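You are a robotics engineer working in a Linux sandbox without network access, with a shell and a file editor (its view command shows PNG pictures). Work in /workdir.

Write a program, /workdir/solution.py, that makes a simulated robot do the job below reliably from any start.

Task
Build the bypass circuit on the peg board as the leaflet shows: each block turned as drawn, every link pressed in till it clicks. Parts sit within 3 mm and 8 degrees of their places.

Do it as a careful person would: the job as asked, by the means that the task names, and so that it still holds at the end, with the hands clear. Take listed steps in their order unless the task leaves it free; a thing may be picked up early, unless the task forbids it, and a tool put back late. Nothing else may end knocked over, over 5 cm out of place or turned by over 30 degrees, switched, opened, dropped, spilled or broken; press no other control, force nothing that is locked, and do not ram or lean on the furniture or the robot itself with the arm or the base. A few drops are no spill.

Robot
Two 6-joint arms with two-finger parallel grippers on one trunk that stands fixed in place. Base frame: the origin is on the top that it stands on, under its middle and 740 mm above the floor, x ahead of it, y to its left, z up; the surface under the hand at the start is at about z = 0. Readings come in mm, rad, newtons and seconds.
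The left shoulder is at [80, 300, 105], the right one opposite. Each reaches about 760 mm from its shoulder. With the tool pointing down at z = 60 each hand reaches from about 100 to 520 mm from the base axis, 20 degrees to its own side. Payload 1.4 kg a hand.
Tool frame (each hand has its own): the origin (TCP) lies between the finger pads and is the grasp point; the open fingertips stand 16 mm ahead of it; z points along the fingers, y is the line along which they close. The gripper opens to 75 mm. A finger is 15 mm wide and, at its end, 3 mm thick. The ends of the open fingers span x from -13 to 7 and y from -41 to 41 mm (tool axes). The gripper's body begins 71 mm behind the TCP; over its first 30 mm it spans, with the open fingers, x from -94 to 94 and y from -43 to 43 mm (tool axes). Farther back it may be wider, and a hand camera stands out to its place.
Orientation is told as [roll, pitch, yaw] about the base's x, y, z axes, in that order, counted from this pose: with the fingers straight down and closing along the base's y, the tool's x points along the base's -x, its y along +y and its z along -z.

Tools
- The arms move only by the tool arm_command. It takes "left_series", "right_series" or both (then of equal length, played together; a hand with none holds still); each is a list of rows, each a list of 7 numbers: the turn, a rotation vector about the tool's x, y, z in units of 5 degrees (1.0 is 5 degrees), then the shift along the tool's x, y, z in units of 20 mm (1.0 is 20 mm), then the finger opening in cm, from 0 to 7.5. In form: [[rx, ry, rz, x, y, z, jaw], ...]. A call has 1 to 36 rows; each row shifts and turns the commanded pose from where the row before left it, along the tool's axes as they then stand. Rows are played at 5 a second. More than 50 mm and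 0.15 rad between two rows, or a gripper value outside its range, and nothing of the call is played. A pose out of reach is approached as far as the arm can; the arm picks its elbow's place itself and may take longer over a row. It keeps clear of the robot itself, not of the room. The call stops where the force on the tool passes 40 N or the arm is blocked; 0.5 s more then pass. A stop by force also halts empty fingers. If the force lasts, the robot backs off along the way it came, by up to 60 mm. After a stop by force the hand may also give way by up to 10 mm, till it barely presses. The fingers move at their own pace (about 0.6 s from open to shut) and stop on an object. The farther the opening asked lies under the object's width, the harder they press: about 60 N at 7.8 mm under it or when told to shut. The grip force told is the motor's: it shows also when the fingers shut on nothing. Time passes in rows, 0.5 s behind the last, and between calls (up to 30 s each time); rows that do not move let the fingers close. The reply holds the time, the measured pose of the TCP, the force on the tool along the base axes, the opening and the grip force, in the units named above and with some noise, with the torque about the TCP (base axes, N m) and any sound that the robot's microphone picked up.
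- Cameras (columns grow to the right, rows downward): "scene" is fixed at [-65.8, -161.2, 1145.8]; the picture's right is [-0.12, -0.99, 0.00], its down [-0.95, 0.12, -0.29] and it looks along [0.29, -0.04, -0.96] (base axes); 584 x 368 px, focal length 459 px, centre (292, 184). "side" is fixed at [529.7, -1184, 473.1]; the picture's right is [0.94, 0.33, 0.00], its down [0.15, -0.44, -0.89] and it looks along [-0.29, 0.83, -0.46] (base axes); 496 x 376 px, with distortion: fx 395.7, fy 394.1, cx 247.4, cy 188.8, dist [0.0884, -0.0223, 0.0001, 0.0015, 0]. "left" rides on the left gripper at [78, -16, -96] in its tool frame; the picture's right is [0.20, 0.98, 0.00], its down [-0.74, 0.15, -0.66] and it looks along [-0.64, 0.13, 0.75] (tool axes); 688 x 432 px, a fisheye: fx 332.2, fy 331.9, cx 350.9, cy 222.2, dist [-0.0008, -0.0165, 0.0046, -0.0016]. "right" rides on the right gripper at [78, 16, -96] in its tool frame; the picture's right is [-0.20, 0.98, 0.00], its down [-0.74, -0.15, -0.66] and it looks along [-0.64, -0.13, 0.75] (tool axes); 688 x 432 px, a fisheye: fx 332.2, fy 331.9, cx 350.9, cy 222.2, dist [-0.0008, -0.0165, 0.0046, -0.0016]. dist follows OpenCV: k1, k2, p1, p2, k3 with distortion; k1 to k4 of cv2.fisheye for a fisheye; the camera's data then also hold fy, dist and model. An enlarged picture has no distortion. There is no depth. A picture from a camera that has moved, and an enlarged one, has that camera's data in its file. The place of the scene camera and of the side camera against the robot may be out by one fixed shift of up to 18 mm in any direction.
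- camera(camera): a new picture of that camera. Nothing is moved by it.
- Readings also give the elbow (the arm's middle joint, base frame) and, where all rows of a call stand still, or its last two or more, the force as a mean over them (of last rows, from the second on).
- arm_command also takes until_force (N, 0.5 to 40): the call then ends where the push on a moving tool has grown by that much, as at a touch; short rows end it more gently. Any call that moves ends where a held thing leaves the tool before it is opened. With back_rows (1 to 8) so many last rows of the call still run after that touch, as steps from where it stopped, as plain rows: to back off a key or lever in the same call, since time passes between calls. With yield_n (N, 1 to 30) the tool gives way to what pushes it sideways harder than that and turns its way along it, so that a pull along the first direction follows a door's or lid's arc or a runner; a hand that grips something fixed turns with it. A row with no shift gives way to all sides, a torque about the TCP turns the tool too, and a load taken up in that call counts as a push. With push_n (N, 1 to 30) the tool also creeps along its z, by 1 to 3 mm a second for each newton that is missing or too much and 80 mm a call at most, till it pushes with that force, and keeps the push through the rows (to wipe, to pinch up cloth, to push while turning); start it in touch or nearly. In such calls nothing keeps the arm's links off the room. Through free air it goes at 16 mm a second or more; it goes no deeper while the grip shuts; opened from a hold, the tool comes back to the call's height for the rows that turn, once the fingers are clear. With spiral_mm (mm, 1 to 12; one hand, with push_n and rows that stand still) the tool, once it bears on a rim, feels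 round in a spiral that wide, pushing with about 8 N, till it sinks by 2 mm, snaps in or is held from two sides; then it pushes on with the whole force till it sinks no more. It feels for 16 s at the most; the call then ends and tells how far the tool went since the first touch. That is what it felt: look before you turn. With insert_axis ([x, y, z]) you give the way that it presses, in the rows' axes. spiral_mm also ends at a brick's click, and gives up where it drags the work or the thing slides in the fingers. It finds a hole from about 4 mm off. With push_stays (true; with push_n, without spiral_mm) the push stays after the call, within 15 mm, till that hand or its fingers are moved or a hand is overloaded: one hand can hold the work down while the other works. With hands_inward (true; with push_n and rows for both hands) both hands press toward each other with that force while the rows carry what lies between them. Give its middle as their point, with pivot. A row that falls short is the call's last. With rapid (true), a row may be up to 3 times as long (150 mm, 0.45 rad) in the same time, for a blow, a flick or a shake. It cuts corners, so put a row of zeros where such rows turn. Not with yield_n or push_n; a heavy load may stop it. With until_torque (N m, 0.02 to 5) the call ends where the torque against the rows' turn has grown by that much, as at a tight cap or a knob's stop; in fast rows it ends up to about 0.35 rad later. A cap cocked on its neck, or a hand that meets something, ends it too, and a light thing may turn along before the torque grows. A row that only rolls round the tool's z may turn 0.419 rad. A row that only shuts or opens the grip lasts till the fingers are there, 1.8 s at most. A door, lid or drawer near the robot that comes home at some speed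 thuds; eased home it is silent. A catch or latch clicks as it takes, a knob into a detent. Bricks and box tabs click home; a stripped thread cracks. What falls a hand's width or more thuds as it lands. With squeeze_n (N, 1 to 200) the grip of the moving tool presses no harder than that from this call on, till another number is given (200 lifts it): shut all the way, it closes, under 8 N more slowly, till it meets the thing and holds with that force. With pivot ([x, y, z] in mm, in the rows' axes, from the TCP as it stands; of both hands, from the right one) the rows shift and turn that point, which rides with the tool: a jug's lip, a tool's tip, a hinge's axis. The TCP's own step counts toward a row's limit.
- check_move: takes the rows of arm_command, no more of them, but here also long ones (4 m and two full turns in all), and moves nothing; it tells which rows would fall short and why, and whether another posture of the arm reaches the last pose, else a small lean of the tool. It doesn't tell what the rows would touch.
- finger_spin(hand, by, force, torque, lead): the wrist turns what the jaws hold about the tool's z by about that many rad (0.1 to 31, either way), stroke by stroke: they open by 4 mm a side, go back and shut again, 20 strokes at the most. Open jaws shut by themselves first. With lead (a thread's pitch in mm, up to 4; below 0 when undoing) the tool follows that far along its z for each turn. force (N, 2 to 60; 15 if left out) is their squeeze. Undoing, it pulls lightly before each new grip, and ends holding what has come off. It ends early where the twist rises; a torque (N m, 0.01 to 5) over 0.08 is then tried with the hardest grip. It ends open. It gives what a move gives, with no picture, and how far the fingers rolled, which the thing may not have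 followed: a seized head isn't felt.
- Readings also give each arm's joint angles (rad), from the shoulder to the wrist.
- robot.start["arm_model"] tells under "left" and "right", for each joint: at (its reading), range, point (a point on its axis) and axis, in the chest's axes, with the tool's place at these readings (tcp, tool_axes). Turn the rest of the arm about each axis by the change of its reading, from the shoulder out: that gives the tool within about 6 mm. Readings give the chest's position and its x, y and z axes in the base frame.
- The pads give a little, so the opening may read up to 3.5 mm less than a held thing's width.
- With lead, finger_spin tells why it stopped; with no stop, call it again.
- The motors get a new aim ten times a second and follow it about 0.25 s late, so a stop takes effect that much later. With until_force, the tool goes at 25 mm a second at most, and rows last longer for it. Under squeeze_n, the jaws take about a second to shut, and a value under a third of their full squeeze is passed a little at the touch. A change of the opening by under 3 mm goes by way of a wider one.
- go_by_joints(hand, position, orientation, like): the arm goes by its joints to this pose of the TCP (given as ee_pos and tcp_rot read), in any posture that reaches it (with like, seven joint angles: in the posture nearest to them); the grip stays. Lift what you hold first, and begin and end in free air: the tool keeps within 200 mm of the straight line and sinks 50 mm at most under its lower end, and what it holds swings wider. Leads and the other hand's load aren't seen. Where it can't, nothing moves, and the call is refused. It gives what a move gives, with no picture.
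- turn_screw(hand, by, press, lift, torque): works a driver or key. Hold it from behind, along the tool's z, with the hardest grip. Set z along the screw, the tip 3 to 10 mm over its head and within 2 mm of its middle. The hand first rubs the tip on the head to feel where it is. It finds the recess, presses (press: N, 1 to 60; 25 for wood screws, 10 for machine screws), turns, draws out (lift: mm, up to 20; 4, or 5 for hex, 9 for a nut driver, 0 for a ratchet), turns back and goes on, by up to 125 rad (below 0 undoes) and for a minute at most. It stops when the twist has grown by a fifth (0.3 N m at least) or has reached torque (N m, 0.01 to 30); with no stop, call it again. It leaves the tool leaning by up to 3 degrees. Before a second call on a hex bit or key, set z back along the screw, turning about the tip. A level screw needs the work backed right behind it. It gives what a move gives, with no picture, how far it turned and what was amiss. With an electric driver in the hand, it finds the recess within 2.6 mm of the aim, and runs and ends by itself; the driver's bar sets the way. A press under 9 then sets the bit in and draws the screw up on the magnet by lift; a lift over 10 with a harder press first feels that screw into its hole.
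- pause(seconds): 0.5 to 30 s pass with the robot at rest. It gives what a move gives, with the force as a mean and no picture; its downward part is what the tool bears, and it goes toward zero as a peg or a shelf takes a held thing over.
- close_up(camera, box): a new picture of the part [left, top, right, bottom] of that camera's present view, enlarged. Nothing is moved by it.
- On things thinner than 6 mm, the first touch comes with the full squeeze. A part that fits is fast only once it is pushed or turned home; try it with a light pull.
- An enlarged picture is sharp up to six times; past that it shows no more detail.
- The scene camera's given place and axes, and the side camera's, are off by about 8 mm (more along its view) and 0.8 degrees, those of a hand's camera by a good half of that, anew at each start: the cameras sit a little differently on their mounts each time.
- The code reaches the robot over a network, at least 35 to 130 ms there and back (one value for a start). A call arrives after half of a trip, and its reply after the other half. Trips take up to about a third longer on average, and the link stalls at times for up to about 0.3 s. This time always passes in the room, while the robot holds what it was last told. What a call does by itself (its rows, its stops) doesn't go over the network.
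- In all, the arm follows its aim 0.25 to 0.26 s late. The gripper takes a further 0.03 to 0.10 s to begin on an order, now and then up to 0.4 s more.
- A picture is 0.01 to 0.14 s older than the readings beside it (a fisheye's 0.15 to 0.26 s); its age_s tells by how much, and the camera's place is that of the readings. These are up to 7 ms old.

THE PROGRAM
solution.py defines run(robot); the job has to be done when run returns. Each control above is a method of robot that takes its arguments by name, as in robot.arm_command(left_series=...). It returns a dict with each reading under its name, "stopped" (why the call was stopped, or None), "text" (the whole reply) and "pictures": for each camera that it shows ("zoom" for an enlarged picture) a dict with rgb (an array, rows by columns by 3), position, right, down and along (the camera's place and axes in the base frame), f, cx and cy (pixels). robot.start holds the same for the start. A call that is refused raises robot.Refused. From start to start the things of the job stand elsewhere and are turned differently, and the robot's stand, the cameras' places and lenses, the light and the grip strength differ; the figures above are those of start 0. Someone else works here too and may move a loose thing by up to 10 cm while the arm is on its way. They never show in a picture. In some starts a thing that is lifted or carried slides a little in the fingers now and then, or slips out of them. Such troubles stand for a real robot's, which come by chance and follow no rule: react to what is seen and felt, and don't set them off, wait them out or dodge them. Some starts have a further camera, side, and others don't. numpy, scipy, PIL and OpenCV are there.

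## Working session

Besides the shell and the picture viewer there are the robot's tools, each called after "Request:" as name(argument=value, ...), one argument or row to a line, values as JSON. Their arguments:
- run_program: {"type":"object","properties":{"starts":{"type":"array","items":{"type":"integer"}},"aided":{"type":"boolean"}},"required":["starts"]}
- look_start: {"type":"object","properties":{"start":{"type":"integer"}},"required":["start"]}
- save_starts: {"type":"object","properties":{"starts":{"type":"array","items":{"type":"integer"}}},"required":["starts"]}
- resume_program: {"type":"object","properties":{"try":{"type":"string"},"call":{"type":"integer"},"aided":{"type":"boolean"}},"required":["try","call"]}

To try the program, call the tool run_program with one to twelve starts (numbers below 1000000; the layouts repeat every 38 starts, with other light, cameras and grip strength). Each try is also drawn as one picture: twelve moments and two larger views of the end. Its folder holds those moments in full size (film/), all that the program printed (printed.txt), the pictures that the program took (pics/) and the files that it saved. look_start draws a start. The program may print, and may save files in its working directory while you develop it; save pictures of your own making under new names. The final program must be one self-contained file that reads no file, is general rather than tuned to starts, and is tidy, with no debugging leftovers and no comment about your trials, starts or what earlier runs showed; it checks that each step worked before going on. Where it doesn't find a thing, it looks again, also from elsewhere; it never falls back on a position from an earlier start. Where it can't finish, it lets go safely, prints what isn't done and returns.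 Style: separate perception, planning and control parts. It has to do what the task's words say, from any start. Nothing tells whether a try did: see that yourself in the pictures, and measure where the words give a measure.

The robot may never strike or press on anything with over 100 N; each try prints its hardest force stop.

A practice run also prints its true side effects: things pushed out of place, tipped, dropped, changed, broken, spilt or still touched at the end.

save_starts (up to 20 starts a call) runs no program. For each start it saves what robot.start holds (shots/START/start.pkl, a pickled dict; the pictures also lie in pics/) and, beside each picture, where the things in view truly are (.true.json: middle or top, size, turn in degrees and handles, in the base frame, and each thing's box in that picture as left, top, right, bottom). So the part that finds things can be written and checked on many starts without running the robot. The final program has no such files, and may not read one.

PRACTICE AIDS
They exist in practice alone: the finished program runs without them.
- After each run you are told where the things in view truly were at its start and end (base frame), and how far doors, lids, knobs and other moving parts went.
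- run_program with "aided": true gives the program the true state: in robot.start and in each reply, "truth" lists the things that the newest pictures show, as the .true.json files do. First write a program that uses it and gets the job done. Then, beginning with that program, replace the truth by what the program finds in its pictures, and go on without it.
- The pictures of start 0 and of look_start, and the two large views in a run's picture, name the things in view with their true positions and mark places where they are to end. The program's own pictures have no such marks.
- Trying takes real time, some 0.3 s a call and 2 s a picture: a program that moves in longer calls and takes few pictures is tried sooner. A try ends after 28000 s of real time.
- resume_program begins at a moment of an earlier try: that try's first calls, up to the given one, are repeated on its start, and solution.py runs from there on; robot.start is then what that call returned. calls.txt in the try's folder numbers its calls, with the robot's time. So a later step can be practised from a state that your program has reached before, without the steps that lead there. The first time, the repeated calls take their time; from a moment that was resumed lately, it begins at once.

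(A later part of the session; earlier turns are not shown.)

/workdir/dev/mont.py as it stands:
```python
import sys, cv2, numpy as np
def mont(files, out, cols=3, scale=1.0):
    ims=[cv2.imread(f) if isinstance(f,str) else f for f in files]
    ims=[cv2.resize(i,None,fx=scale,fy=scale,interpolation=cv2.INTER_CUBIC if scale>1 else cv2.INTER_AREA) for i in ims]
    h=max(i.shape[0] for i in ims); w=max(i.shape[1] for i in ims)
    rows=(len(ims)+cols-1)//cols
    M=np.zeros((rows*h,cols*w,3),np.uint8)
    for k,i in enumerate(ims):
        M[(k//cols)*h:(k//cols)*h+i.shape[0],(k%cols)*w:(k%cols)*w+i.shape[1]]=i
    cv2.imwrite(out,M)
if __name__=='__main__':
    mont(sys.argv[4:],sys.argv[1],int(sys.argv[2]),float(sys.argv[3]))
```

View /workdir/dev/m1.png

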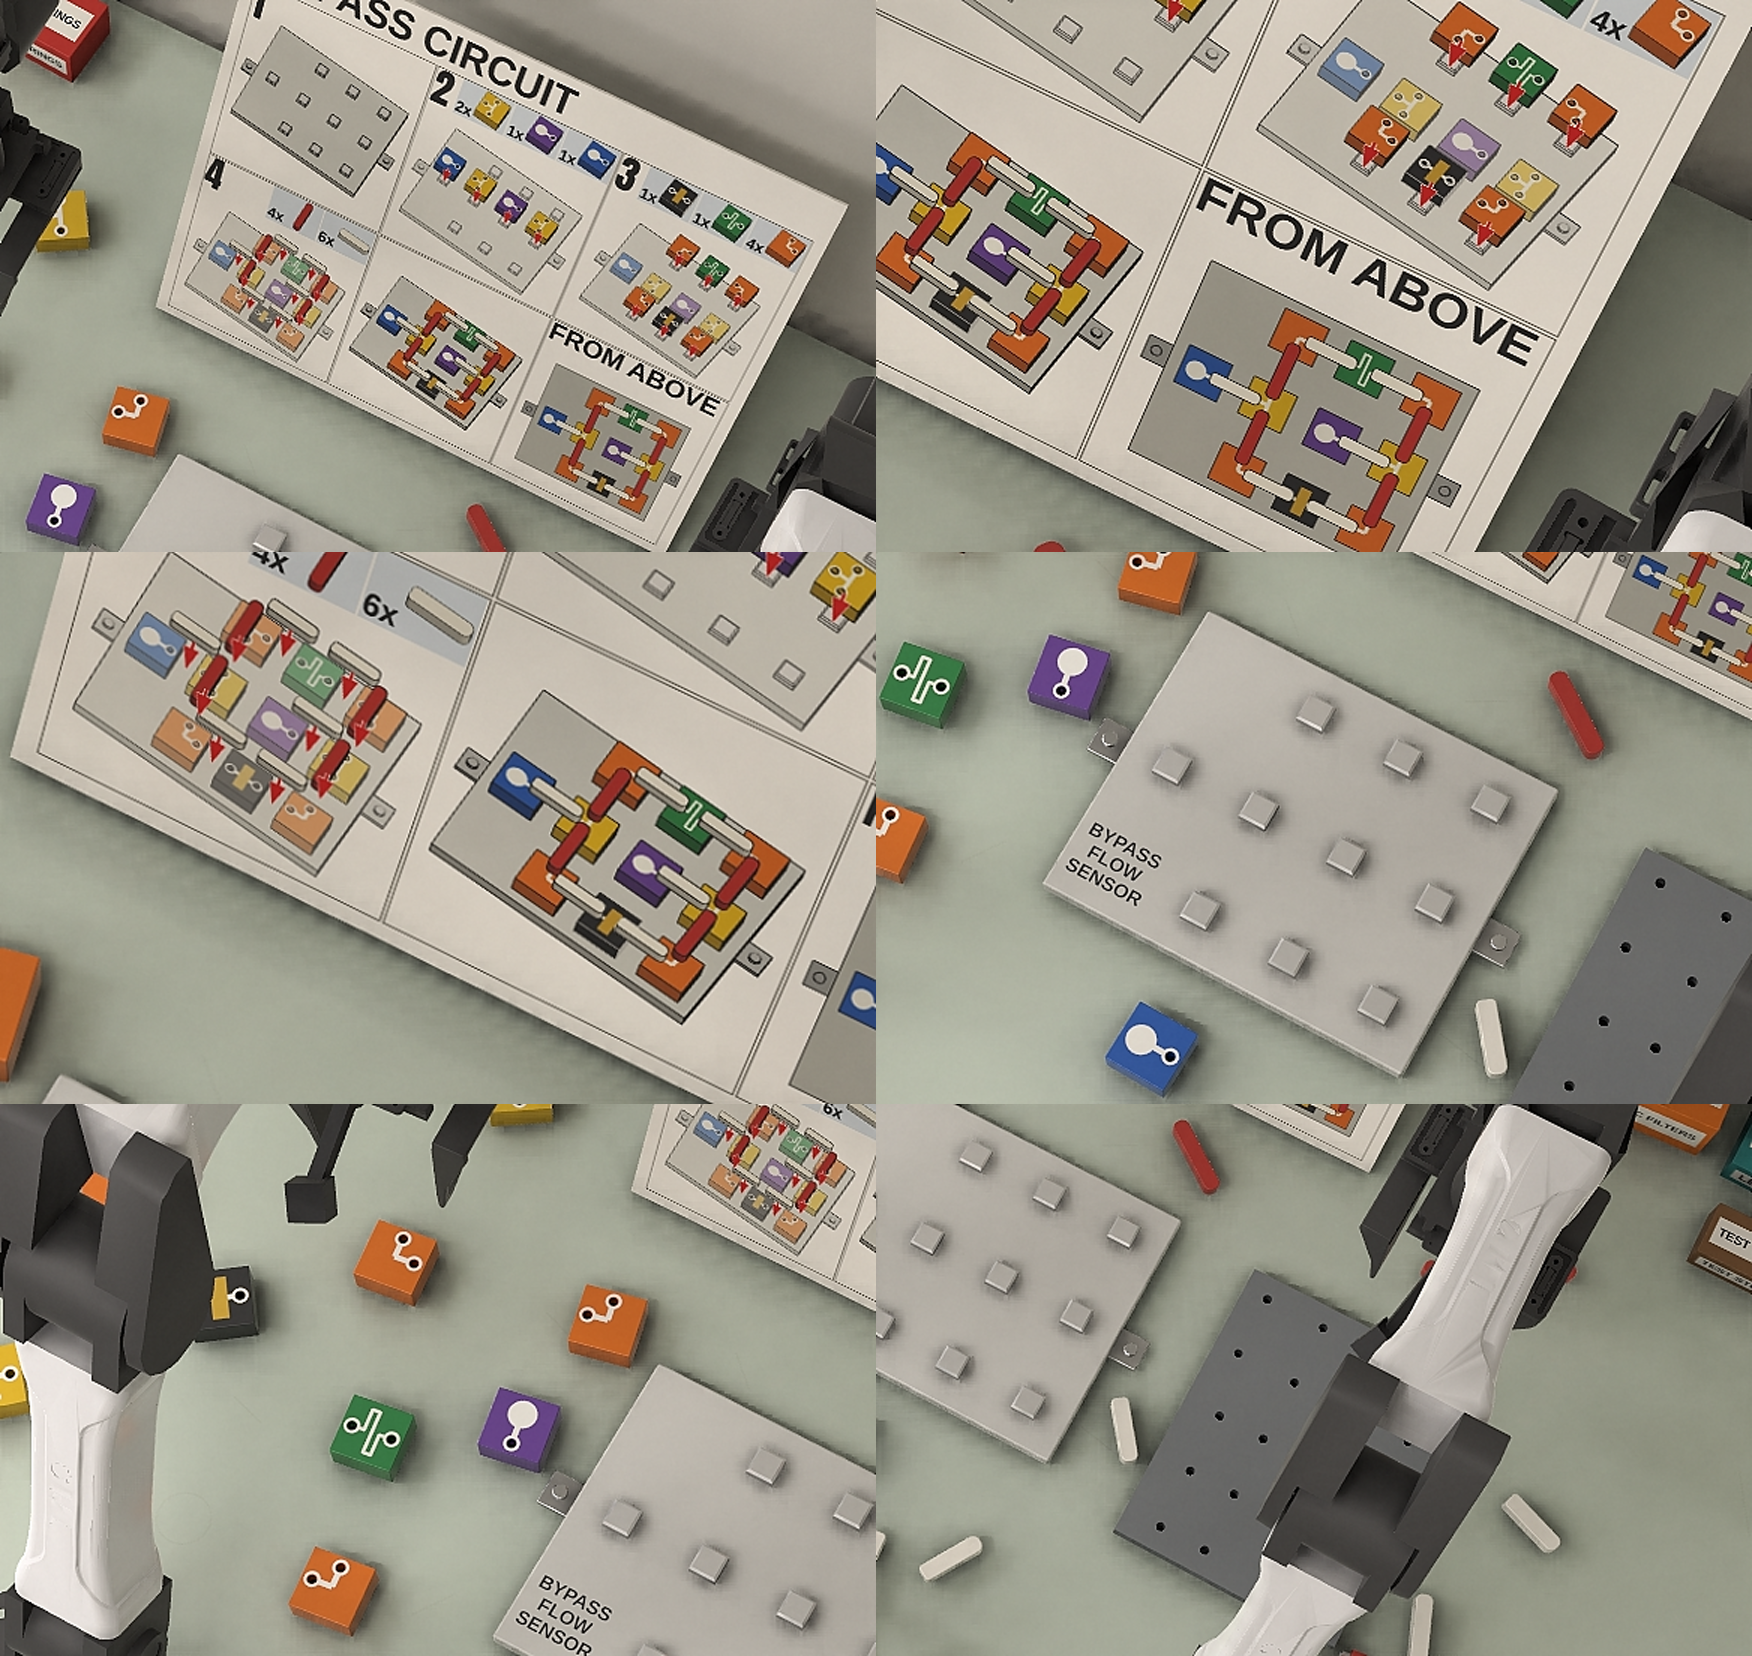

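View /workdir/runs/002_start7/film.png

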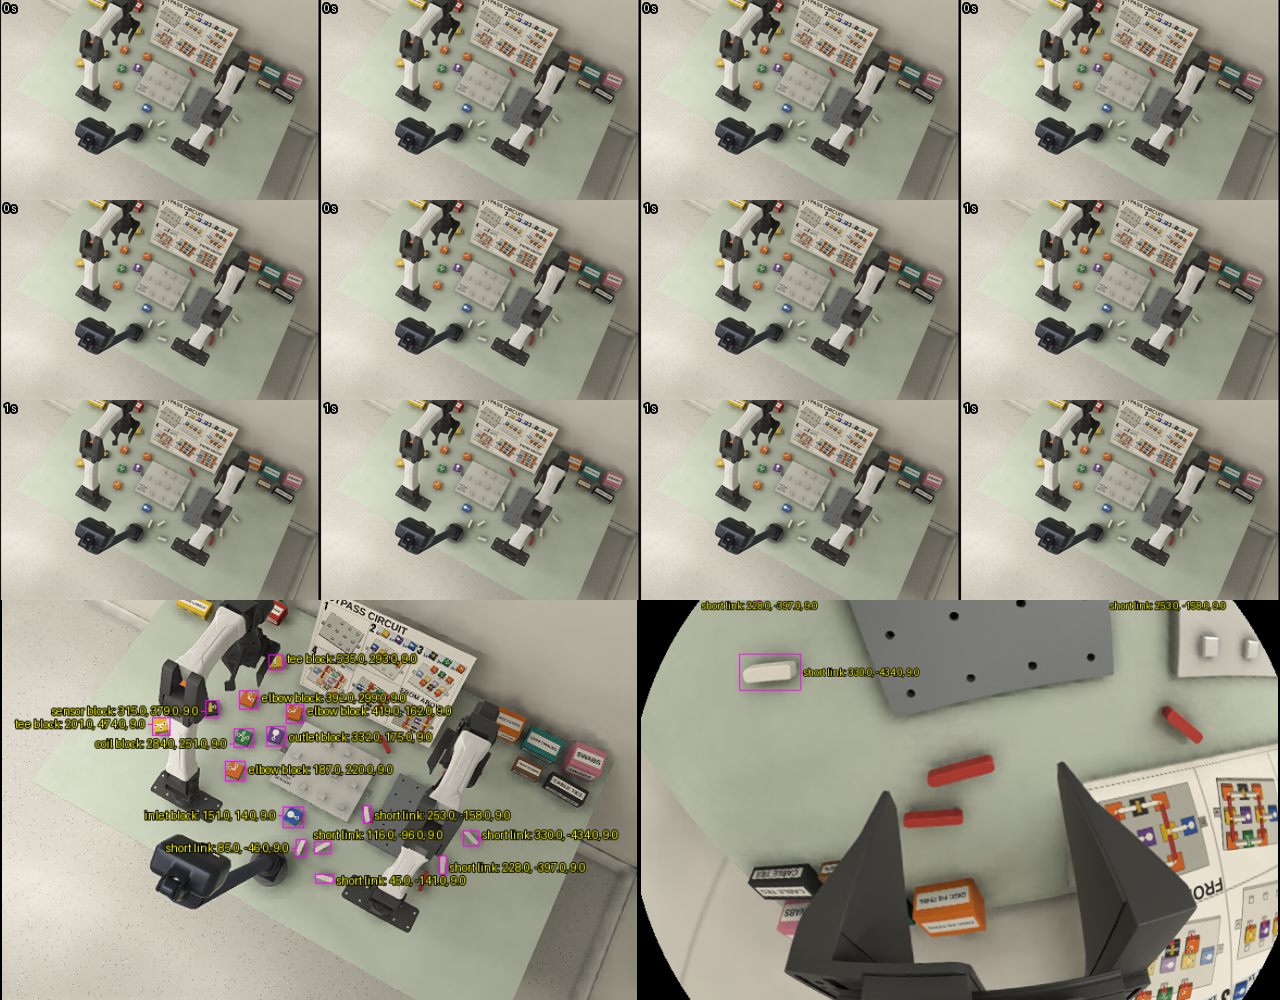

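```bash
cd /workdir; cat > solution.py <<'E'
import numpy as np, os, sys, time
def run(robot):
    print(os.getcwd(), os.listdir('.'), os.path.exists('/workdir/dev'), os.cpu_count())
    def show(r):
        print(r['text'], list(r.get('pictures',{})), r['stopped']); print()
    Z=[0,0,0,0,0,0,7.5]
    t=time.time()
    show(robot.arm_command(right_series=[Z])); print(time.time()-t)
    show(robot.arm_command(right_series=[Z]*3)); print(time.time()-t)
    for k in range(6):
        r=robot.arm_command(right_series=[[0,0,0,0.05,0,0,7.5]]); print(r['clock'],r['right_ee_pos'],r['right_tcp_rot'],r['right_ft_force'],r['right_joint angles'])
    for k in range(6):
        r=robot.arm_command(right_series=[[0,0,0,-0.05,0,0,7.5]]); print(r['clock'],r['right_ee_pos'],r['right_tcp_rot'],r['right_ft_force'],r['right_joint angles'])
    for k in range(6):
        r=robot.arm_command(right_series=[[0,0,0,0,0.05,0,7.5]]); print(r['clock'],r['right_ee_pos'],r['right_tcp_rot'],r['right_ft_force'],r['right_joint angles'])
    for k in range(8):
        r=robot.arm_command(right_series=[[0,0,0,0,-0.05,0,7.5]]); print(r['clock'],r['right_ee_pos'],r['right_tcp_rot'],r['right_ft_force'],r['right_joint angles'])
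    print(time.time()-t)
    show(robot.check_move(right_series=[[0,0,0,-20,0,0,7.5]]))
    for b in ([170,285,230,335],[255,300,310,345],[360,250,410,325],[220,130,350,230],[180,220,330,310]):
        r=robot.close_up(camera='side',box=b); print(r['text'])
    print(time.time()-t)
    r=robot.close_up(camera='right',box=[400,140,520,220]); print(r['text']); print({k:{a:(b if a!='rgb' else b.shape) for a,b in v.items()} for k,v in r["pictures"].items()})
    print(time.time()-t)
E
```

```text
(no output)
```

Request:
run_program(
  starts=[0],
)

```text
start 0: the program ran to its end; ended at 23 s after 35 calls; force stops 0; side effects: none; picture: runs/003_start0/film.png
truly, at the start (base frame, mm): inlet block middle [158.0, -191.0, 9.0], turned 112.0 degrees; outlet block middle [419.0, -124.0, 9.0], turned 172.0 degrees; tee block middle [184.0, -113.0, 9.0], turned -72.0 degrees; tee block middle [167.0, -288.0, 9.0], turned -168.0 degrees; coil block middle [421.0, 80.0, 9.0], turned 106.0 degrees; sensor block middle [333.0, 46.0, 9.0], turned -89.0 degrees; elbow block middle [19.0, -159.0, 9.0], turned -114.0 degrees; elbow block middle [339.0, -138.0, 9.0], turned 48.0 degrees; elbow block middle [253.0, -152.0, 9.0], turned -90.0 degrees; elbow block middle [497.0, 17.0, 9.0], turned -180.0 degrees; short link middle [307.0, -786.0, 9.0], turned 144.0 degrees; short link middle [490.0, -545.0, 9.0], turned -136.0 degrees; short link middle [226.0, -477.0, 9.0], turned 64.0 degrees; short link middle [57.0, -625.0, 9.0], turned -7.0 degrees; short link middle [568.0, -589.0, 9.0], turned 80.0 degrees; short link middle [427.0, -765.0, 9.0], turned -130.0 degrees
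truly, at the end (base frame, mm): inlet block middle [158.0, -191.0, 9.0], turned 112.0 degrees; outlet block middle [419.0, -124.0, 9.0], turned 172.0 degrees; tee block middle [184.0, -113.0, 9.0], turned -72.0 degrees; tee block middle [167.0, -288.0, 9.0], turned -168.0 degrees; coil block middle [421.0, 80.0, 9.0], turned 106.0 degrees; sensor block middle [333.0, 46.0, 9.0], turned -89.0 degrees; elbow block middle [19.0, -159.0, 9.0], turned -114.0 degrees; elbow block middle [339.0, -138.0, 9.0], turned 48.0 degrees; elbow block middle [253.0, -152.0, 9.0], turned -90.0 degrees; elbow block middle [497.0, 17.0, 9.0], turned -180.0 degrees; short link middle [307.0, -786.0, 9.0], turned 144.0 degrees; short link middle [490.0, -545.0, 9.0], turned -136.0 degrees; short link middle [226.0, -477.0, 9.0], turned 64.0 degrees; short link middle [57.0, -625.0, 9.0], turned -7.0 degrees; short link middle [568.0, -589.0, 9.0], turned 80.0 degrees; short link middle [427.0, -765.0, 9.0], turned -130.0 degrees
 -0.003] [-0.5, 0.5, -0.6] [-1.031, 0.019, 0.0, 1.784, 1.347, 1.58, -1.028]
12.0 [156.8, -536.1, 130.9] [0.003, 0.012, -0.002] [-0.5, -0.2, -0.1] [-1.028, 0.019, 0.0, 1.785, 1.347, 1.58, -1.026]
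12.8 [157.1, -535.5, 130.8] [0.003, 0.012, -0.002] [-0.5, -1.0, 1.3] [-1.026, 0.017, 0.0, 1.787, 1.347, 1.58, -1.023]
13.6 [157.2, -534.1, 130.7] [0.005, 0.014, -0.002] [0.7, -1.3, 1.5] [-1.023, 0.014, 0.0, 1.791, 1.347, 1.58, -1.021]
14.3 [157.2, -532.5, 130.3] [0.005, 0.014, -0.002] [0.8, -1.6, 0.5] [-1.019, 0.01, 0.0, 1.796, 1.346, 1.58, -1.019]
15.1 [157.2, -532.4, 130.3] [0.007, 0.014, -0.002] [0.5, -0.7, 0.8] [-1.019, 0.01, 0.0, 1.798, 1.346, 1.58, -1.018]
15.8 [157.5, -531.5, 130.9] [0.003, 0.012, -0.002] [1.1, -1.2, 0.7] [-1.018, 0.005, 0.0, 1.799, 1.347, 1.58, -1.016]
16.6 [157.3, -531.7, 130.7] [0.003, 0.014, -0.002] [0.4, 0.3, -1.1] [-1.018, 0.007, 0.0, 1.799, 1.346, 1.58, -1.016]
17.4 [156.8, -531.7, 130.6] [0.005, 0.014, -0.005] [0.8, 1.0, -1.0] [-1.021, 0.007, 0.0, 1.799, 1.346, 1.58, -1.016]
18.3 [157.0, -532.9, 130.5] [0.005, 0.014, -0.005] [-0.9, 0.9, -0.1] [-1.023, 0.01, 0.0, 1.796, 1.346, 1.58, -1.016]
19.1 [157.7, -534.7, 131.5] [0.002, 0.012, -0.007] [-1.7, 0.6, -0.7] [-1.023, 0.014, 0.0, 1.787, 1.347, 1.58, -1.016]
19.9 [157.6, -535.1, 131.5] [0.002, 0.012, -0.009] [-0.4, 0.7, -0.6] [-1.025, 0.016, 0.0, 1.787, 1.347, 1.58, -1.016]
20.6 [157.0, -536.4, 131.5] [0.002, 0.012, -0.01] [-0.3, 1.0, -0.1] [-1.028, 0.021, 0.0, 1.782, 1.347, 1.58, -1.016]
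21.4 [156.9, -536.8, 131.6] [0.002, 0.012, -0.012] [-0.5, 1.9, 0.0] [-1.028, 0.021, 0.0, 1.78, 1.347, 1.58, -1.016]
22.1 [156.9, -538.1, 131.5] [0.002, 0.011, -0.016] [-0.4, 2.0, 0.1] [-1.031, 0.026, 0.0, 1.775, 1.347, 1.58, -1.018]
13.934202194213867
right hand would fall short: row 1 (row 1: joint 4 at its end (1 is at the shoulder); short by 197.0 mm and 0.0 rad; no clear posture reaches the last pose from here) [] None

7.62 times; it has an f, cx and cy of its own
8.48 times; it has an f, cx and cy of its own
5.06 times; it has an f, cx and cy of its own
3.75 times; it has an f, cx and cy of its own
3.32 times; it has an f, cx and cy of its own
17.448395013809204
4.88 times; it has an f, cx and cy of its own
{'zoom': {'position': array([  79.7, -520.9,  229.9]), 'right': array([ 2.162e-01,  9.764e-01, -5.000e-04]), 'down': array([ 0.7436, -0.1643,  0.6482]), 'along': array([ 0.6327, -0.1406, -0.7615]), 'f': 1622.7, 'cx': -241.6, 'cy': 575.5, 'age_s': 0.22, 'rgb': (688, 688, 3)}}
18.58043098449707
```

```bash
cd /workdir; head -c 4200 runs/003_start0/printed.txt; ls runs/003_start0/pics | tr '\n' ' '; python3 dev/mont.py dev/m1.png 3 1 runs/003_start0/pics/*_zoom.png
```

```text
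/workdir/runs/003_start0 ['.link', 'solution.py', 'printed.txt', 'pics'] True 2
clock: 0.8
left_ee_pos: [399.4, 297.0, 130.7]
left_tcp_rot: [-0.007, -0.007, 0.008]
left_ft_force: [0.2, -0.8, -0.2]
left_mean force: [0.16, 0.12, 0.0]
left_torque: [0.0, 0.04, 0.0]
left_grip_width: 74.9
left_grasp_force: 0.0
left_joint angles: [0.003, 0.433, 0.0, 1.272, 1.429, 1.564, 0.012]
left_elbow: [190.8, 298.9, 345.1]
right_ee_pos: [156.9, -537.0, 131.1]
right_tcp_rot: [0.003, 0.012, -0.011]
right_ft_force: [0.3, -0.3, -0.6]
right_mean force: [-0.18, -0.33, -0.19]
right_torque: [0.03, -0.02, 0.02]
right_grip_width: 74.9
right_grasp_force: 0.1
right_joint angles: [-1.03, 0.023, 0.0, 1.78, 1.347, 1.58, -1.019]
right_elbow: [72.8, -322.1, 369.1]
right joints allow a turn about the tool's z of: [3.316, -1.047]
chest position: [0.1, 0.1, 105.1]
chest axes: [[1.0, 0.0, 0.0], [0.0, 1.0, 0.0], [0.0, 0.0, 1.0]] [] None

0.5453743934631348
clock: 1.9
left_ee_pos: [399.4, 297.1, 130.7]
left_tcp_rot: [-0.007, -0.007, 0.008]
left_ft_force: [0.1, 0.9, -0.4]
left_mean force: [-0.49, 0.03, -0.02]
left_torque: [-0.01, 0.04, -0.01]
left_grip_width: 74.9
left_grasp_force: 0.1
left_joint angles: [0.003, 0.433, 0.0, 1.272, 1.429, 1.564, 0.012]
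left_elbow: [190.8, 298.9, 345.1]
right_ee_pos: [156.9, -537.0, 131.2]
right_tcp_rot: [0.002, 0.012, -0.011]
right_ft_force: [-0.1, -0.1, -0.1]
right_mean force: [-0.33, -0.26, -0.04]
right_torque: [-0.01, 0.01, -0.01]
right_grip_width: 74.9
right_grasp_force: 0.0
right_joint angles: [-1.03, 0.023, 0.0, 1.78, 1.347, 1.58, -1.019]
right_elbow: [72.8, -322.1, 369.1]
right joints allow a turn about the tool's z of: [3.316, -1.047]
chest position: [0.1, 0.1, 105.1]
chest axes: [[1.0, 0.0, 0.0], [0.0, 1.0, 0.0], [0.0, 0.0, 1.0]] [] None

1.2928683757781982
2.7 [156.9, -537.0, 131.2] [0.002, 0.012, -0.011] [0.5, 0.1, -0.6] [-1.03, 0.023, 0.0, 1.78, 1.347, 1.58, -1.019]
3.5 [156.0, -537.3, 131.2] [0.002, 0.012, -0.014] [1.3, -1.0, 0.7] [-1.033, 0.021, 0.0, 1.782, 1.347, 1.58, -1.021]
4.2 [154.3, -537.0, 131.0] [0.003, 0.012, -0.017] [1.5, -1.3, 0.5] [-1.038, 0.019, 0.0, 1.785, 1.347, 1.58, -1.021]
5.0 [153.4, -536.9, 130.5] [0.005, 0.014, -0.017] [1.3, -0.9, -0.5] [-1.04, 0.017, 0.0, 1.787, 1.347, 1.58, -1.023]
5.8 [152.2, -536.3, 130.4] [0.005, 0.014, -0.017] [0.9, -0.2, 0.1] [-1.044, 0.016, 0.0, 1.791, 1.347, 1.58, -1.026]
6.5 [151.7, -536.6, 130.6] [0.005, 0.014, -0.017] [-0.1, 0.0, -0.2] [-1.045, 0.014, 0.0, 1.791, 1.347, 1.58, -1.028]
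7.3 [152.4, -536.3, 131.0] [0.003, 0.012, -0.014] [-0.7, -0.6, -0.3] [-1.044, 0.012, 0.0, 1.791, 1.347, 1.58, -1.03]
8.1 [152.4, -536.3, 131.0] [0.003, 0.012, -0.014] [0.0, 0.4, -0.8] [-1.044, 0.012, 0.0, 1.791, 1.347, 1.58, -1.03]
8.8 [152.9, -536.1, 130.9] [0.003, 0.012, -0.012] [0.3, 0.4, 0.1] [-1.042, 0.014, 0.0, 1.791, 1.347, 1.58, -1.028]
9.7 [153.7, -537.1, 131.1] [0.003, 0.012, -0.01] [-0.8, 1.5, -0.2] [-1.038, 0.017, 0.0, 1.787, 1.347, 1.58, -1.028]
10.5 [154.8, -536.6, 130.9] [0.003, 0.012, -0.007] [-0.3, 1.4, -0.6] [-1.035, 0.017, 0.0, 1.785, 1.347, 1.58, -1.028]
11.3 [156.0, -536.8, 131.2] [0.003, 0.012, -0.003] [-0.5, 0.5, -0.6] [-1.031, 0.019, 0.0, 1.784, 1.347, 1.58, -1.028]
12.0 [156.8, -536.1, 130.9] [0.003, 0.012, -0.002] [-0.5, -0.2, -0.1] [-1.028, 0.019, 0.0, 1.785, 1.347, 1.58, -1.026]
12.8 [157.1, -535.5, 130.8] [0.003, 0.012, -0.002] [-0.5, -1.0, 1.3] [-1.026, 0.017, 0.0, 1.787, 1.347, 1.58, -1.023]
13.6 [157.2, -534.1, 130.7] [0.005, 0.014, -0.002] [0.7, -1.3, 1.5] [-1.023, 0.014, 0.0, 1.791, 1.347, 1.58, -1.021]
14.3 [157.2, -532.5, 130.3] [0.005, 0.014, -0.002] [0.8, -1.6, 0.5] [-1.019, 0.01, 0.0, 1.796, 1.346, 1.58, -1.019]
15.1 [157.2, -532.4, 130.3] [0.007, 0.014, -0.002] [0.5, -0.7, 0.8] [-1.019, 0.01, 0.0, 1.798, 1.346, 1.58, -1.018]
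15.8 [157.5, -531.5, 130.9] [0.003, 0.012, -0.002] [1.1, -1.2, 0.7] [-1.018, 0.005, 0.0, 1.799, 1.347, 1.58, -1.016]
16.6 [157.3, -531.7, 130.7] [0.003, 0.014, -0.002] [0.4, 0.3, -1.1] [-1.018, 0.007, 0.0, 1.799, 1.346, 1.58, -1.016]
17.4 [156.8, -531.7, 130.6] [0.005, 0.014, -0.005] [0.8, 1.0, -1.0] [-1.021, 0.007, 0.0, 1.799, 1.346, 1.58, -1.016]
18.3 [157.0, -532.9, 130.5] [0.005, 0.014, -0.005] [-0.9, 0.9, -0.1] [-1.023, 0.01,000_left.json 000_left.png 000_right.json 000_right.png 000_scene.json 000_scene.png 000_side.json 000_side.png 034_zoom.json 034_zoom.png 035_zoom.json 035_zoom.png 036_zoom.json 036_zoom.png 037_zoom.json 037_zoom.png 038_zoom.json 038_zoom.png 039_zoom.json 039_zoom.png 
```

View /workdir/dev/m1.png

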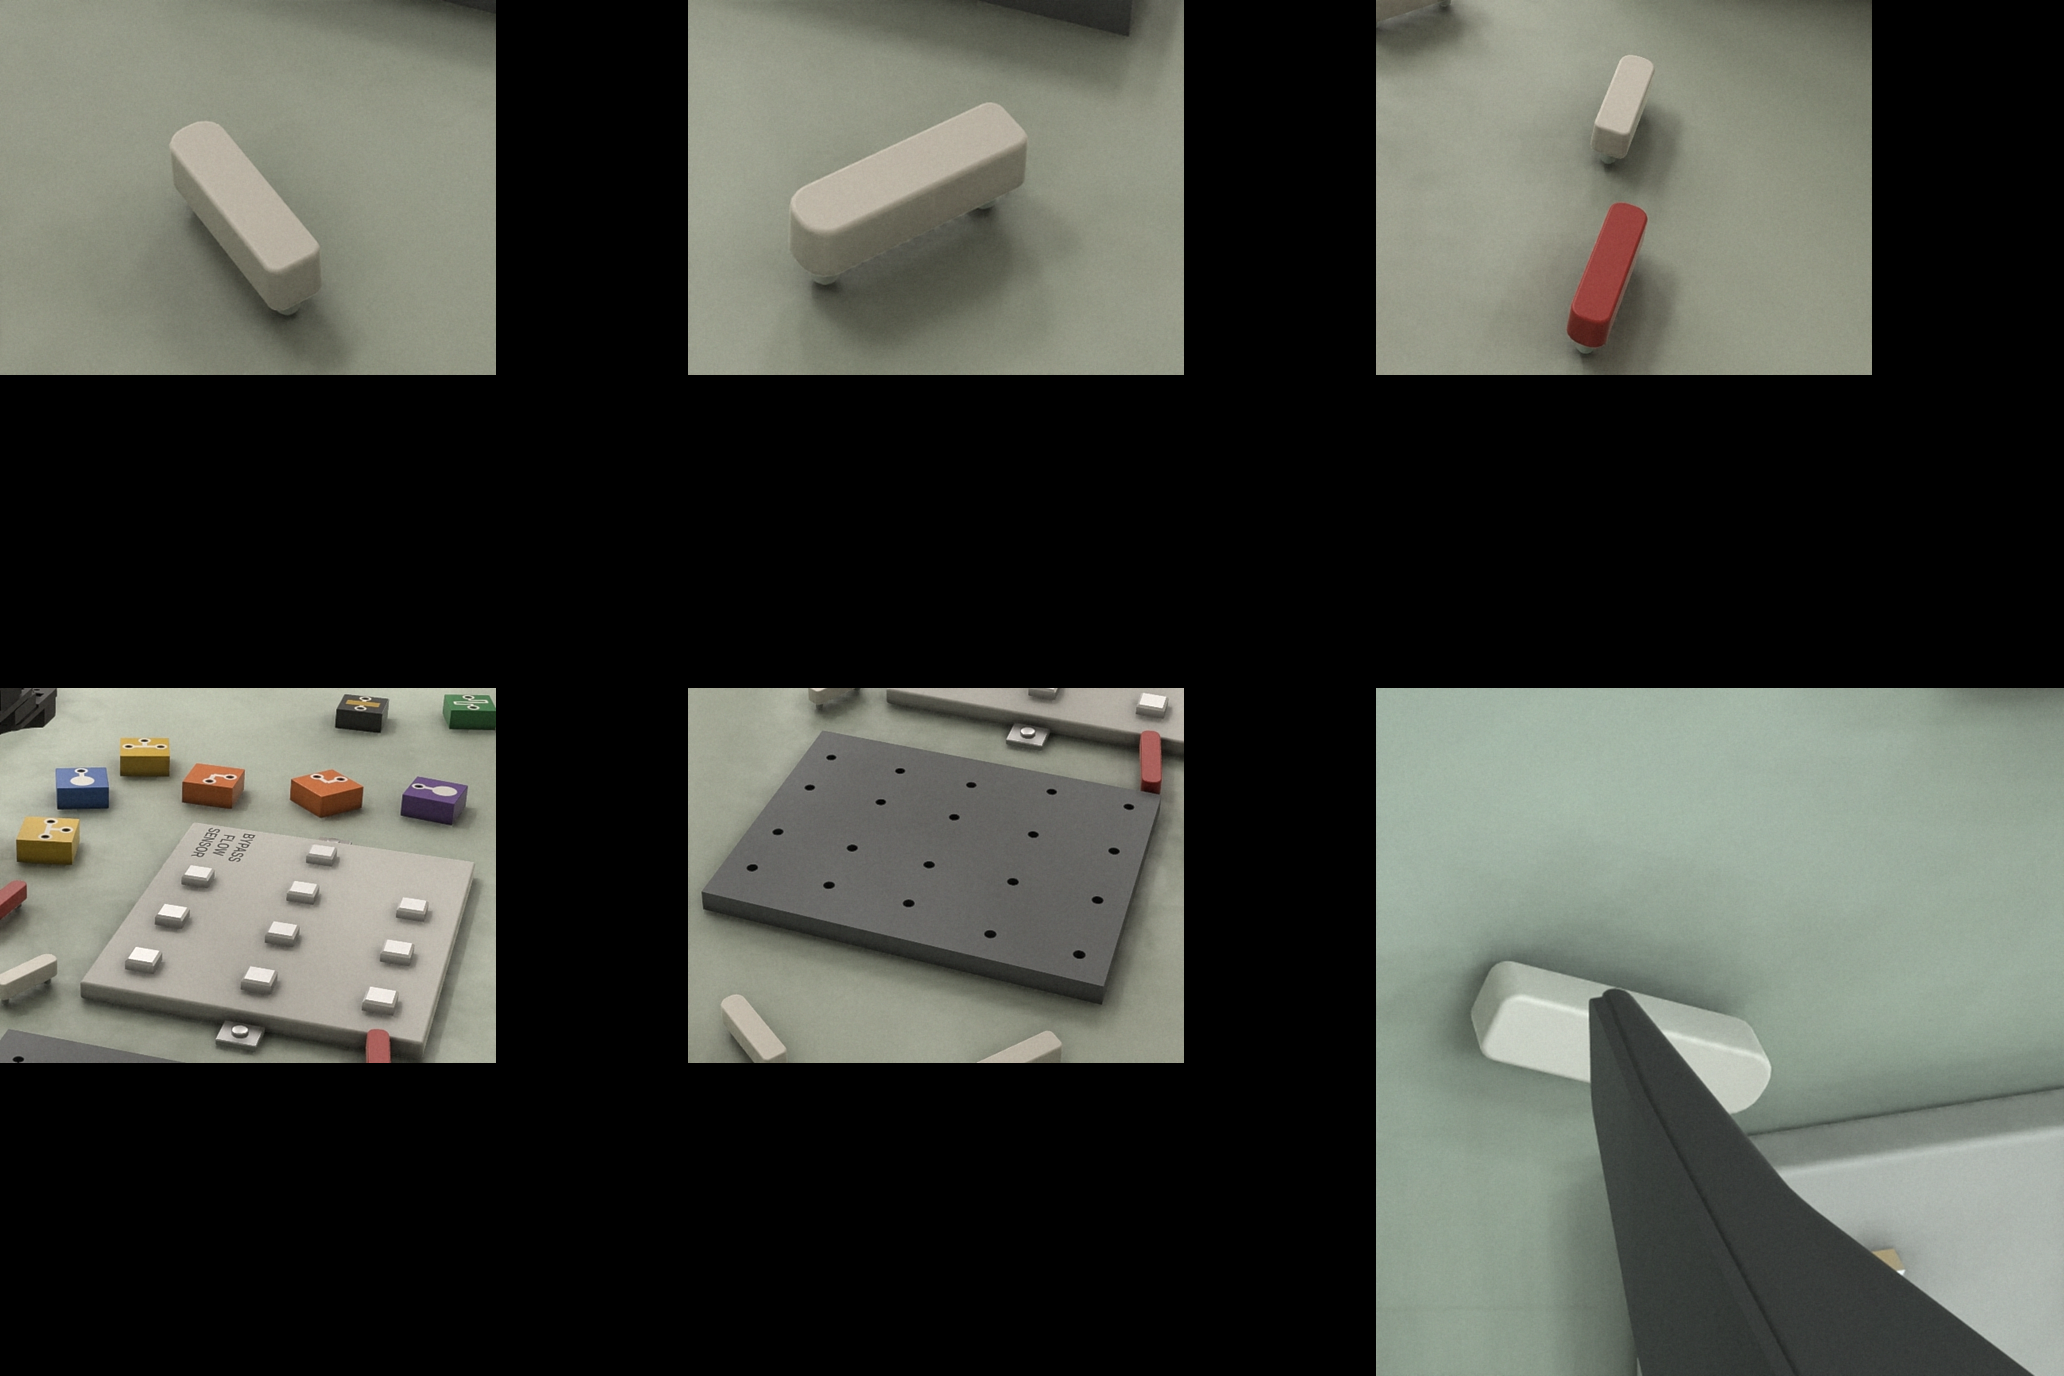

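```bash
cd /workdir
cat > dev/kin.py <<'E'
import numpy as np, pickle
from scipy.spatial.transform import Rotation as Rot
def fk_model(m,q):
    T=np.eye(4)
    for i in range(7):
        a=np.array(m['axis'][i],float)
        if not a.any(): continue
        a/=np.linalg.norm(a); p=np.array(m['point'][i])
        R=Rot.from_rotvec(a*(q[i]-m['at'][i])).as_matrix()
        E=np.eye(4);E[:3,:3]=R;E[:3,3]=p-R@p
        T=T@E
    M=np.eye(4);M[:3,:3]=np.array(m['tool_axes']).T;M[:3,3]=m['tcp']
    return T@M
def pts(m,q):
    T=np.eye(4);out=[]
    for i in range(7):
        a=np.array(m['axis'][i],float)
        if not a.any(): continue
        a/=np.linalg.norm(a); p=np.array(m['point'][i])
        out.append((T[:3,:3]@p+T[:3,3],T[:3,:3]@a))
        R=Rot.from_rotvec(a*(q[i]-m['at'][i])).as_matrix()
        E=np.eye(4);E[:3,:3]=R;E[:3,3]=p-R@p
        T=T@E
    return out
if __name__=='__main__':
    np.set_printoptions(precision=3,suppress=True)
    for s in (0,1,11):
        d=pickle.load(open(f'/workdir/shots/{s}/start.pkl','rb'))
        for h in ('left','right'):
            m=d['arm_model'][h]; q=[0,0,0,np.pi/2,np.pi/2,np.pi/2,0]
            print(s,h,[ (p.round(1).tolist(),a.round(3).tolist()) for p,a in pts(m,q)], fk_model(m,q)[:3].round(3).tolist())
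E
python3 dev/kin.py
python3 -c "
import json,numpy as np
for i in range(20):
    S={}
    for c in ['scene','left','right','side']:
        t=json.load(open(f'shots/{i}/pics/000_{c}.true.json'))['things']
        for x in t: S[tuple(x['centre'][:2])]=(x['name'],x['tilt'])
    P=np.array(list(S)); dl=np.linalg.norm(P-[60,300],axis=1); dr=np.linalg.norm(P-[60,-300],axis=1); d=np.minimum(dl,dr)
    o=np.argsort(-d)
    D=np.linalg.norm(P[:,None]-P[None],axis=2)+np.eye(len(P))*1e3
    print(i,'far',[(list(S.values())[k][0][:5],int(d[k])) for k in o[:3]],'near',int(d.min()),'mast',int(np.linalg.norm(P,axis=1).min()),'x',P[:,0].min(),P[:,0].max(),'y',P[:,1].min(),P[:,1].max(),'gap',int(D.min()),'tilt',max(v[1] for v in S.values()))
"
```

```text
0 left [([60.0, 300.0, -40.9], [0.0, 0.0, -1.0]), ([80.0, 300.0, 0.0], [-0.0, 1.0, 0.0]), ([80.0, 300.0, 264.1], [-0.0, 1.0, 0.0]), ([325.0, 300.0, 324.0], [-0.0, 1.0, 0.0]), ([364.4, 300.0, 250.0], [1.0, 0.0, 0.0]), ([325.0, 300.0, 214.7], [-0.0, 0.0, 1.0])] [[-1.0, -0.0, 0.0, 281.021], [-0.0, 1.0, -0.0, 299.952], [-0.0, -0.0, -1.0, 83.701]]
0 right [([60.0, -300.0, -40.9], [0.0, 0.0, 1.0]), ([80.0, -300.0, 0.0], [0.0, 1.0, 0.0]), ([80.0, -300.0, 264.1], [0.0, 1.0, 0.0]), ([325.0, -299.9, 324.0], [0.0, 1.0, 0.0]), ([364.5, -300.0, 250.0], [-1.0, 0.0, 0.0]), ([325.0, -300.0, 214.7], [-0.0, 0.0, -1.0])] [[-1.0, 0.0, -0.0, 281.022], [0.0, 1.0, 0.0, -299.992], [-0.0, 0.0, -1.0, 83.684]]
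1 left [([60.0, 300.0, -40.9], [0.0, 0.0, -1.0]), ([80.0, 300.0, 0.0], [-0.0, 1.0, 0.0]), ([80.0, 300.0, 264.1], [-0.0, 1.0, 0.0]), ([325.0, 300.0, 324.0], [-0.0, 1.0, -0.0]), ([364.5, 300.0, 250.0], [1.0, 0.0, -0.0]), ([325.0, 300.0, 214.7], [0.0, -0.0, 1.0])] [[-1.0, -0.0, -0.0, 280.93], [-0.0, 1.0, 0.0, 299.959], [0.0, 0.0, -1.0, 83.721]]
1 right [([60.0, -300.0, -40.9], [0.0, 0.0, 1.0]), ([80.0, -300.0, 0.0], [-0.0, 1.0, 0.0]), ([80.0, -300.0, 264.0], [-0.0, 1.0, -0.0]), ([325.0, -299.9, 324.0], [-0.0, 1.0, -0.0]), ([364.5, -300.0, 249.9], [-1.0, -0.0, 0.0]), ([325.0, -299.9, 214.7], [-0.0, -0.0, -1.0])] [[-1.0, -0.0, -0.0, 280.988], [-0.0, 1.0, -0.0, -299.972], [0.0, -0.0, -1.0, 83.688]]
11 left [([60.0, 300.0, -40.9], [0.0, 0.0, -1.0]), ([80.0, 300.0, -0.0], [-0.0, 1.0, 0.0]), ([80.0, 300.0, 264.1], [-0.0, 1.0, 0.0]), ([325.0, 300.0, 324.0], [-0.0, 1.0, 0.0]), ([364.4, 300.0, 250.0], [1.0, 0.0, -0.0]), ([325.0, 300.0, 214.7], [0.0, -0.0, 1.0])] [[-1.0, -0.0, -0.0, 281.001], [-0.0, 1.0, 0.0, 300.036], [0.0, 0.0, -1.0, 83.747]]
11 right [([60.0, -300.0, -40.9], [0.0, 0.0, 1.0]), ([80.0, -300.0, 0.0], [0.0, 1.0, 0.0]), ([80.0, -300.0, 264.1], [0.0, 1.0, 0.0]), ([325.0, -300.0, 324.0], [0.0, 1.0, -0.0]), ([364.5, -300.0, 250.0], [-1.0, 0.0, -0.0]), ([325.1, -300.0, 214.7], [-0.0, 0.0, -1.0])] [[-1.0, 0.0, -0.0, 281.092], [0.0, 1.0, 0.0, -299.967], [0.0, 0.0, -1.0, 83.674]]
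0 far [('short', 592), ('short', 584), ('short', 545)] near 107 mast 160 x 19.0 568.0 y -786.0 80.0 gap 79 tilt 0
1 far [('short', 599), ('elbow', 464), ('tee b', 405)] near 119 mast 187 x 75.0 585.0 y -206.0 650.0 gap 75 tilt 0
2 far [('short', 499), ('senso', 498), ('tee b', 492)] near 100 mast 93 x 84.0 490.0 y -684.0 205.0 gap 79 tilt 8
3 far [('tee b', 545), ('inlet', 421), ('outle', 400)] near 139 mast 172 x 128.0 595.0 y -262.0 538.0 gap 67 tilt 180
4 far [('short', 629), ('short', 576), ('elbow', 507)] near 127 mast 109 x 48.0 559.0 y -801.0 64.0 gap 72 tilt 0
5 far [('elbow', 496), ('senso', 451), ('inlet', 435)] near 127 mast 155 x 129.0 554.0 y -441.0 391.0 gap 72 tilt 90
6 far [('outle', 599), ('elbow', 482), ('short', 466)] near 126 mast 87 x 87.0 581.0 y -677.0 224.0 gap 74 tilt 8
7 far [('tee b', 475), ('elbow', 384), ('elbow', 337)] near 150 mast 96 x 45.0 535.0 y -434.0 477.0 gap 58 tilt 0
8 far [('elbow', 615), ('short', 542), ('coil ', 433)] near 133 mast 235 x 110.0 626.0 y -701.0 203.0 gap 76 tilt 90
9 far [('short', 566), ('short', 512), ('tee b', 469)] near 155 mast 123 x 109.0 585.0 y -708.0 179.0 gap 72 tilt 0
10 far [('short', 548), ('tee b', 500), ('senso', 408)] near 132 mast 112 x 92.0 608.0 y -364.0 520.0 gap 73 tilt 0
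11 far [('short', 618), ('senso', 519), ('coil ', 456)] near 165 mast 103 x 93.0 616.0 y -570.0 158.0 gap 64 tilt 90
12 far [('short', 500), ('tee b', 486), ('elbow', 477)] near 100 mast 112 x 33.0 535.0 y -504.0 277.0 gap 76 tilt 0
13 far [('outle', 604), ('short', 523), ('elbow', 514)] near 93 mast 105 x 93.0 624.0 y -670.0 233.0 gap 77 tilt 0
14 far [('tee b', 558), ('short', 512), ('senso', 510)] near 149 mast 226 x 197.0 558.0 y -710.0 172.0 gap 69 tilt 0
15 far [('elbow', 528), ('short', 417), ('outle', 410)] near 130 mast 110 x 93.0 585.0 y -338.0 469.0 gap 67 tilt 90
16 far [('short', 575), ('elbow', 542), ('short', 490)] near 126 mast 115 x 107.0 578.0 y -673.0 248.0 gap 80 tilt 8
17 far [('elbow', 499), ('short', 483), ('tee b', 463)] near 86 mast 196 x 144.0 552.0 y -392.0 512.0 gap 77 tilt 180
18 far [('elbow', 552), ('short', 508), ('tee b', 464)] near 167 mast 187 x 117.0 532.0 y -636.0 213.0 gap 73 tilt 0
19 far [('short', 443), ('senso', 438), ('short', 424)] near 84 mast 204 x 110.0 503.0 y -502.0 410.0 gap 79 tilt 0
```

```bash
cd /workdir; python3 -c "
import json,numpy as np
for i in range(20):
    S={}
    for c in ['scene','left','right','side']:
        t=json.load(open(f'shots/{i}/pics/000_{c}.true.json'))['things']
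        for x in t:
            if x['tilt'] or x['centre'][2]!=9: S.setdefault(tuple(x['centre']),[x,{}])[1][c]=x.get('box')
    for k,(x,b) in S.items():
        x.pop('box',None); print(i,x,b)
"
```

```text
2 {'name': 'short link', 'centre': [311.0, -392.0, 11.0], 'size': [46.0, 12.0, 18.0], 'yaw': 94.0, 'tilt': 8, 'foot_top_z': [-1.0, 23.0]} {'scene': [351, 199, 367, 205], 'left': None, 'right': [144, 0, 211, 48], 'side': [292, 226, 308, 238]}
3 {'name': 'short link', 'centre': [305.0, -4.0, 9.0], 'size': [46.0, 12.0, 18.0], 'yaw': -15.0, 'tilt': 180, 'foot_top_z': [0.0, 18.0]} {'scene': [331, 133, 341, 148], 'left': [28, -61, 78, 9], 'right': [630, -51, 670, 1], 'side': [264, 231, 285, 243]}
3 {'name': 'short link', 'centre': [300.0, -224.0, 6.0], 'size': [46.0, 12.0, 18.0], 'yaw': -43.0, 'tilt': 90, 'foot_top_z': [0.0, 12.0]} {'scene': [386, 92, 393, 106], 'left': None, 'right': [385, -98, 460, -28], 'side': [350, 270, 376, 280]}
5 {'name': 'short link', 'centre': [238.0, 31.0, 6.0], 'size': [46.0, 12.0, 18.0], 'yaw': -123.0, 'tilt': 90, 'foot_top_z': [0.0, 12.0]} {'scene': [263, 111, 280, 118], 'left': None, 'right': None, 'side': None}
6 {'name': 'short link', 'centre': [285.0, -621.0, 11.0], 'size': [46.0, 12.0, 18.0], 'yaw': -116.0, 'tilt': 8, 'foot_top_z': [-1.0, 24.0]} {'scene': [378, 248, 387, 261], 'left': None, 'right': [-1, 86, 34, 126], 'side': [350, 267, 363, 286]}
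8 {'name': 'short link', 'centre': [358.0, -394.0, 11.0], 'size': [46.0, 12.0, 18.0], 'yaw': 80.0, 'tilt': 7, 'foot_top_z': [-1.0, 23.0]} {'scene': [257, 234, 273, 244], 'left': None, 'right': [168, 80, 231, 109], 'side': [255, 227, 267, 248]}
8 {'name': 'short link', 'centre': [293.0, -624.0, 6.0], 'size': [46.0, 12.0, 18.0], 'yaw': -133.0, 'tilt': 90, 'foot_top_z': [0.0, 12.0]} {'scene': [177, 263, 194, 272], 'left': None, 'right': [3, 98, 40, 147], 'side': [280, 316, 301, 344]}
8 {'name': 'short link', 'centre': [271.0, -391.0, 11.0], 'size': [46.0, 12.0, 18.0], 'yaw': -110.0, 'tilt': 8, 'foot_top_z': [-1.0, 24.0]} {'scene': [241, 209, 257, 217], 'left': None, 'right': [127, -37, 201, 7], 'side': [211, 235, 218, 258]}
11 {'name': 'short link', 'centre': [308.0, -397.0, 6.0], 'size': [46.0, 12.0, 18.0], 'yaw': -21.0, 'tilt': 90, 'foot_top_z': [0.0, 12.0]} {'scene': [236, 156, 248, 163], 'left': None, 'right': [525, 210, 558, 250], 'side': [247, 241, 270, 249]}
15 {'name': 'short link', 'centre': [469.0, -214.0, 6.0], 'size': [46.0, 12.0, 18.0], 'yaw': 89.0, 'tilt': 90, 'foot_top_z': [0.0, 12.0]} {'scene': [390, 121, 406, 128], 'left': None, 'right': [438, 151, 493, 185], 'side': [246, 161, 255, 168]}
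16 {'name': 'short link', 'centre': [238.0, -338.0, 11.0], 'size': [46.0, 12.0, 18.0], 'yaw': -177.0, 'tilt': 8, 'foot_top_z': [-1.0, 23.0]} {'scene': [321, 241, 330, 259], 'left': None, 'right': [171, -138, 259, -67], 'side': [245, 221, 259, 234]}
17 {'name': 'short link', 'centre': [233.0, -3.0, 6.0], 'size': [46.0, 12.0, 18.0], 'yaw': -36.0, 'tilt': 90, 'foot_top_z': [0.0, 12.0]} {'scene': [352, 172, 360, 188], 'left': None, 'right': None, 'side': [295, 203, 303, 211]}
17 {'name': 'short link', 'centre': [487.0, -74.0, 9.0], 'size': [46.0, 12.0, 18.0], 'yaw': -100.0, 'tilt': 180, 'foot_top_z': [0.0, 18.0]} {'scene': [329, 96, 344, 104], 'left': [7, 162, 37, 189], 'right': [573, 136, 615, 161], 'side': None}
19 {'name': 'short link', 'centre': [227.0, -388.0, 14.0], 'size': [46.0, 12.0, 18.0], 'yaw': 33.0, 'tilt': 0, 'foot_top_z': [5.0, 23.0]} {'scene': [385, 258, 398, 279], 'left': None, 'right': [84, -109, 196, -15], 'side': [194, 253, 217, 266]}
```

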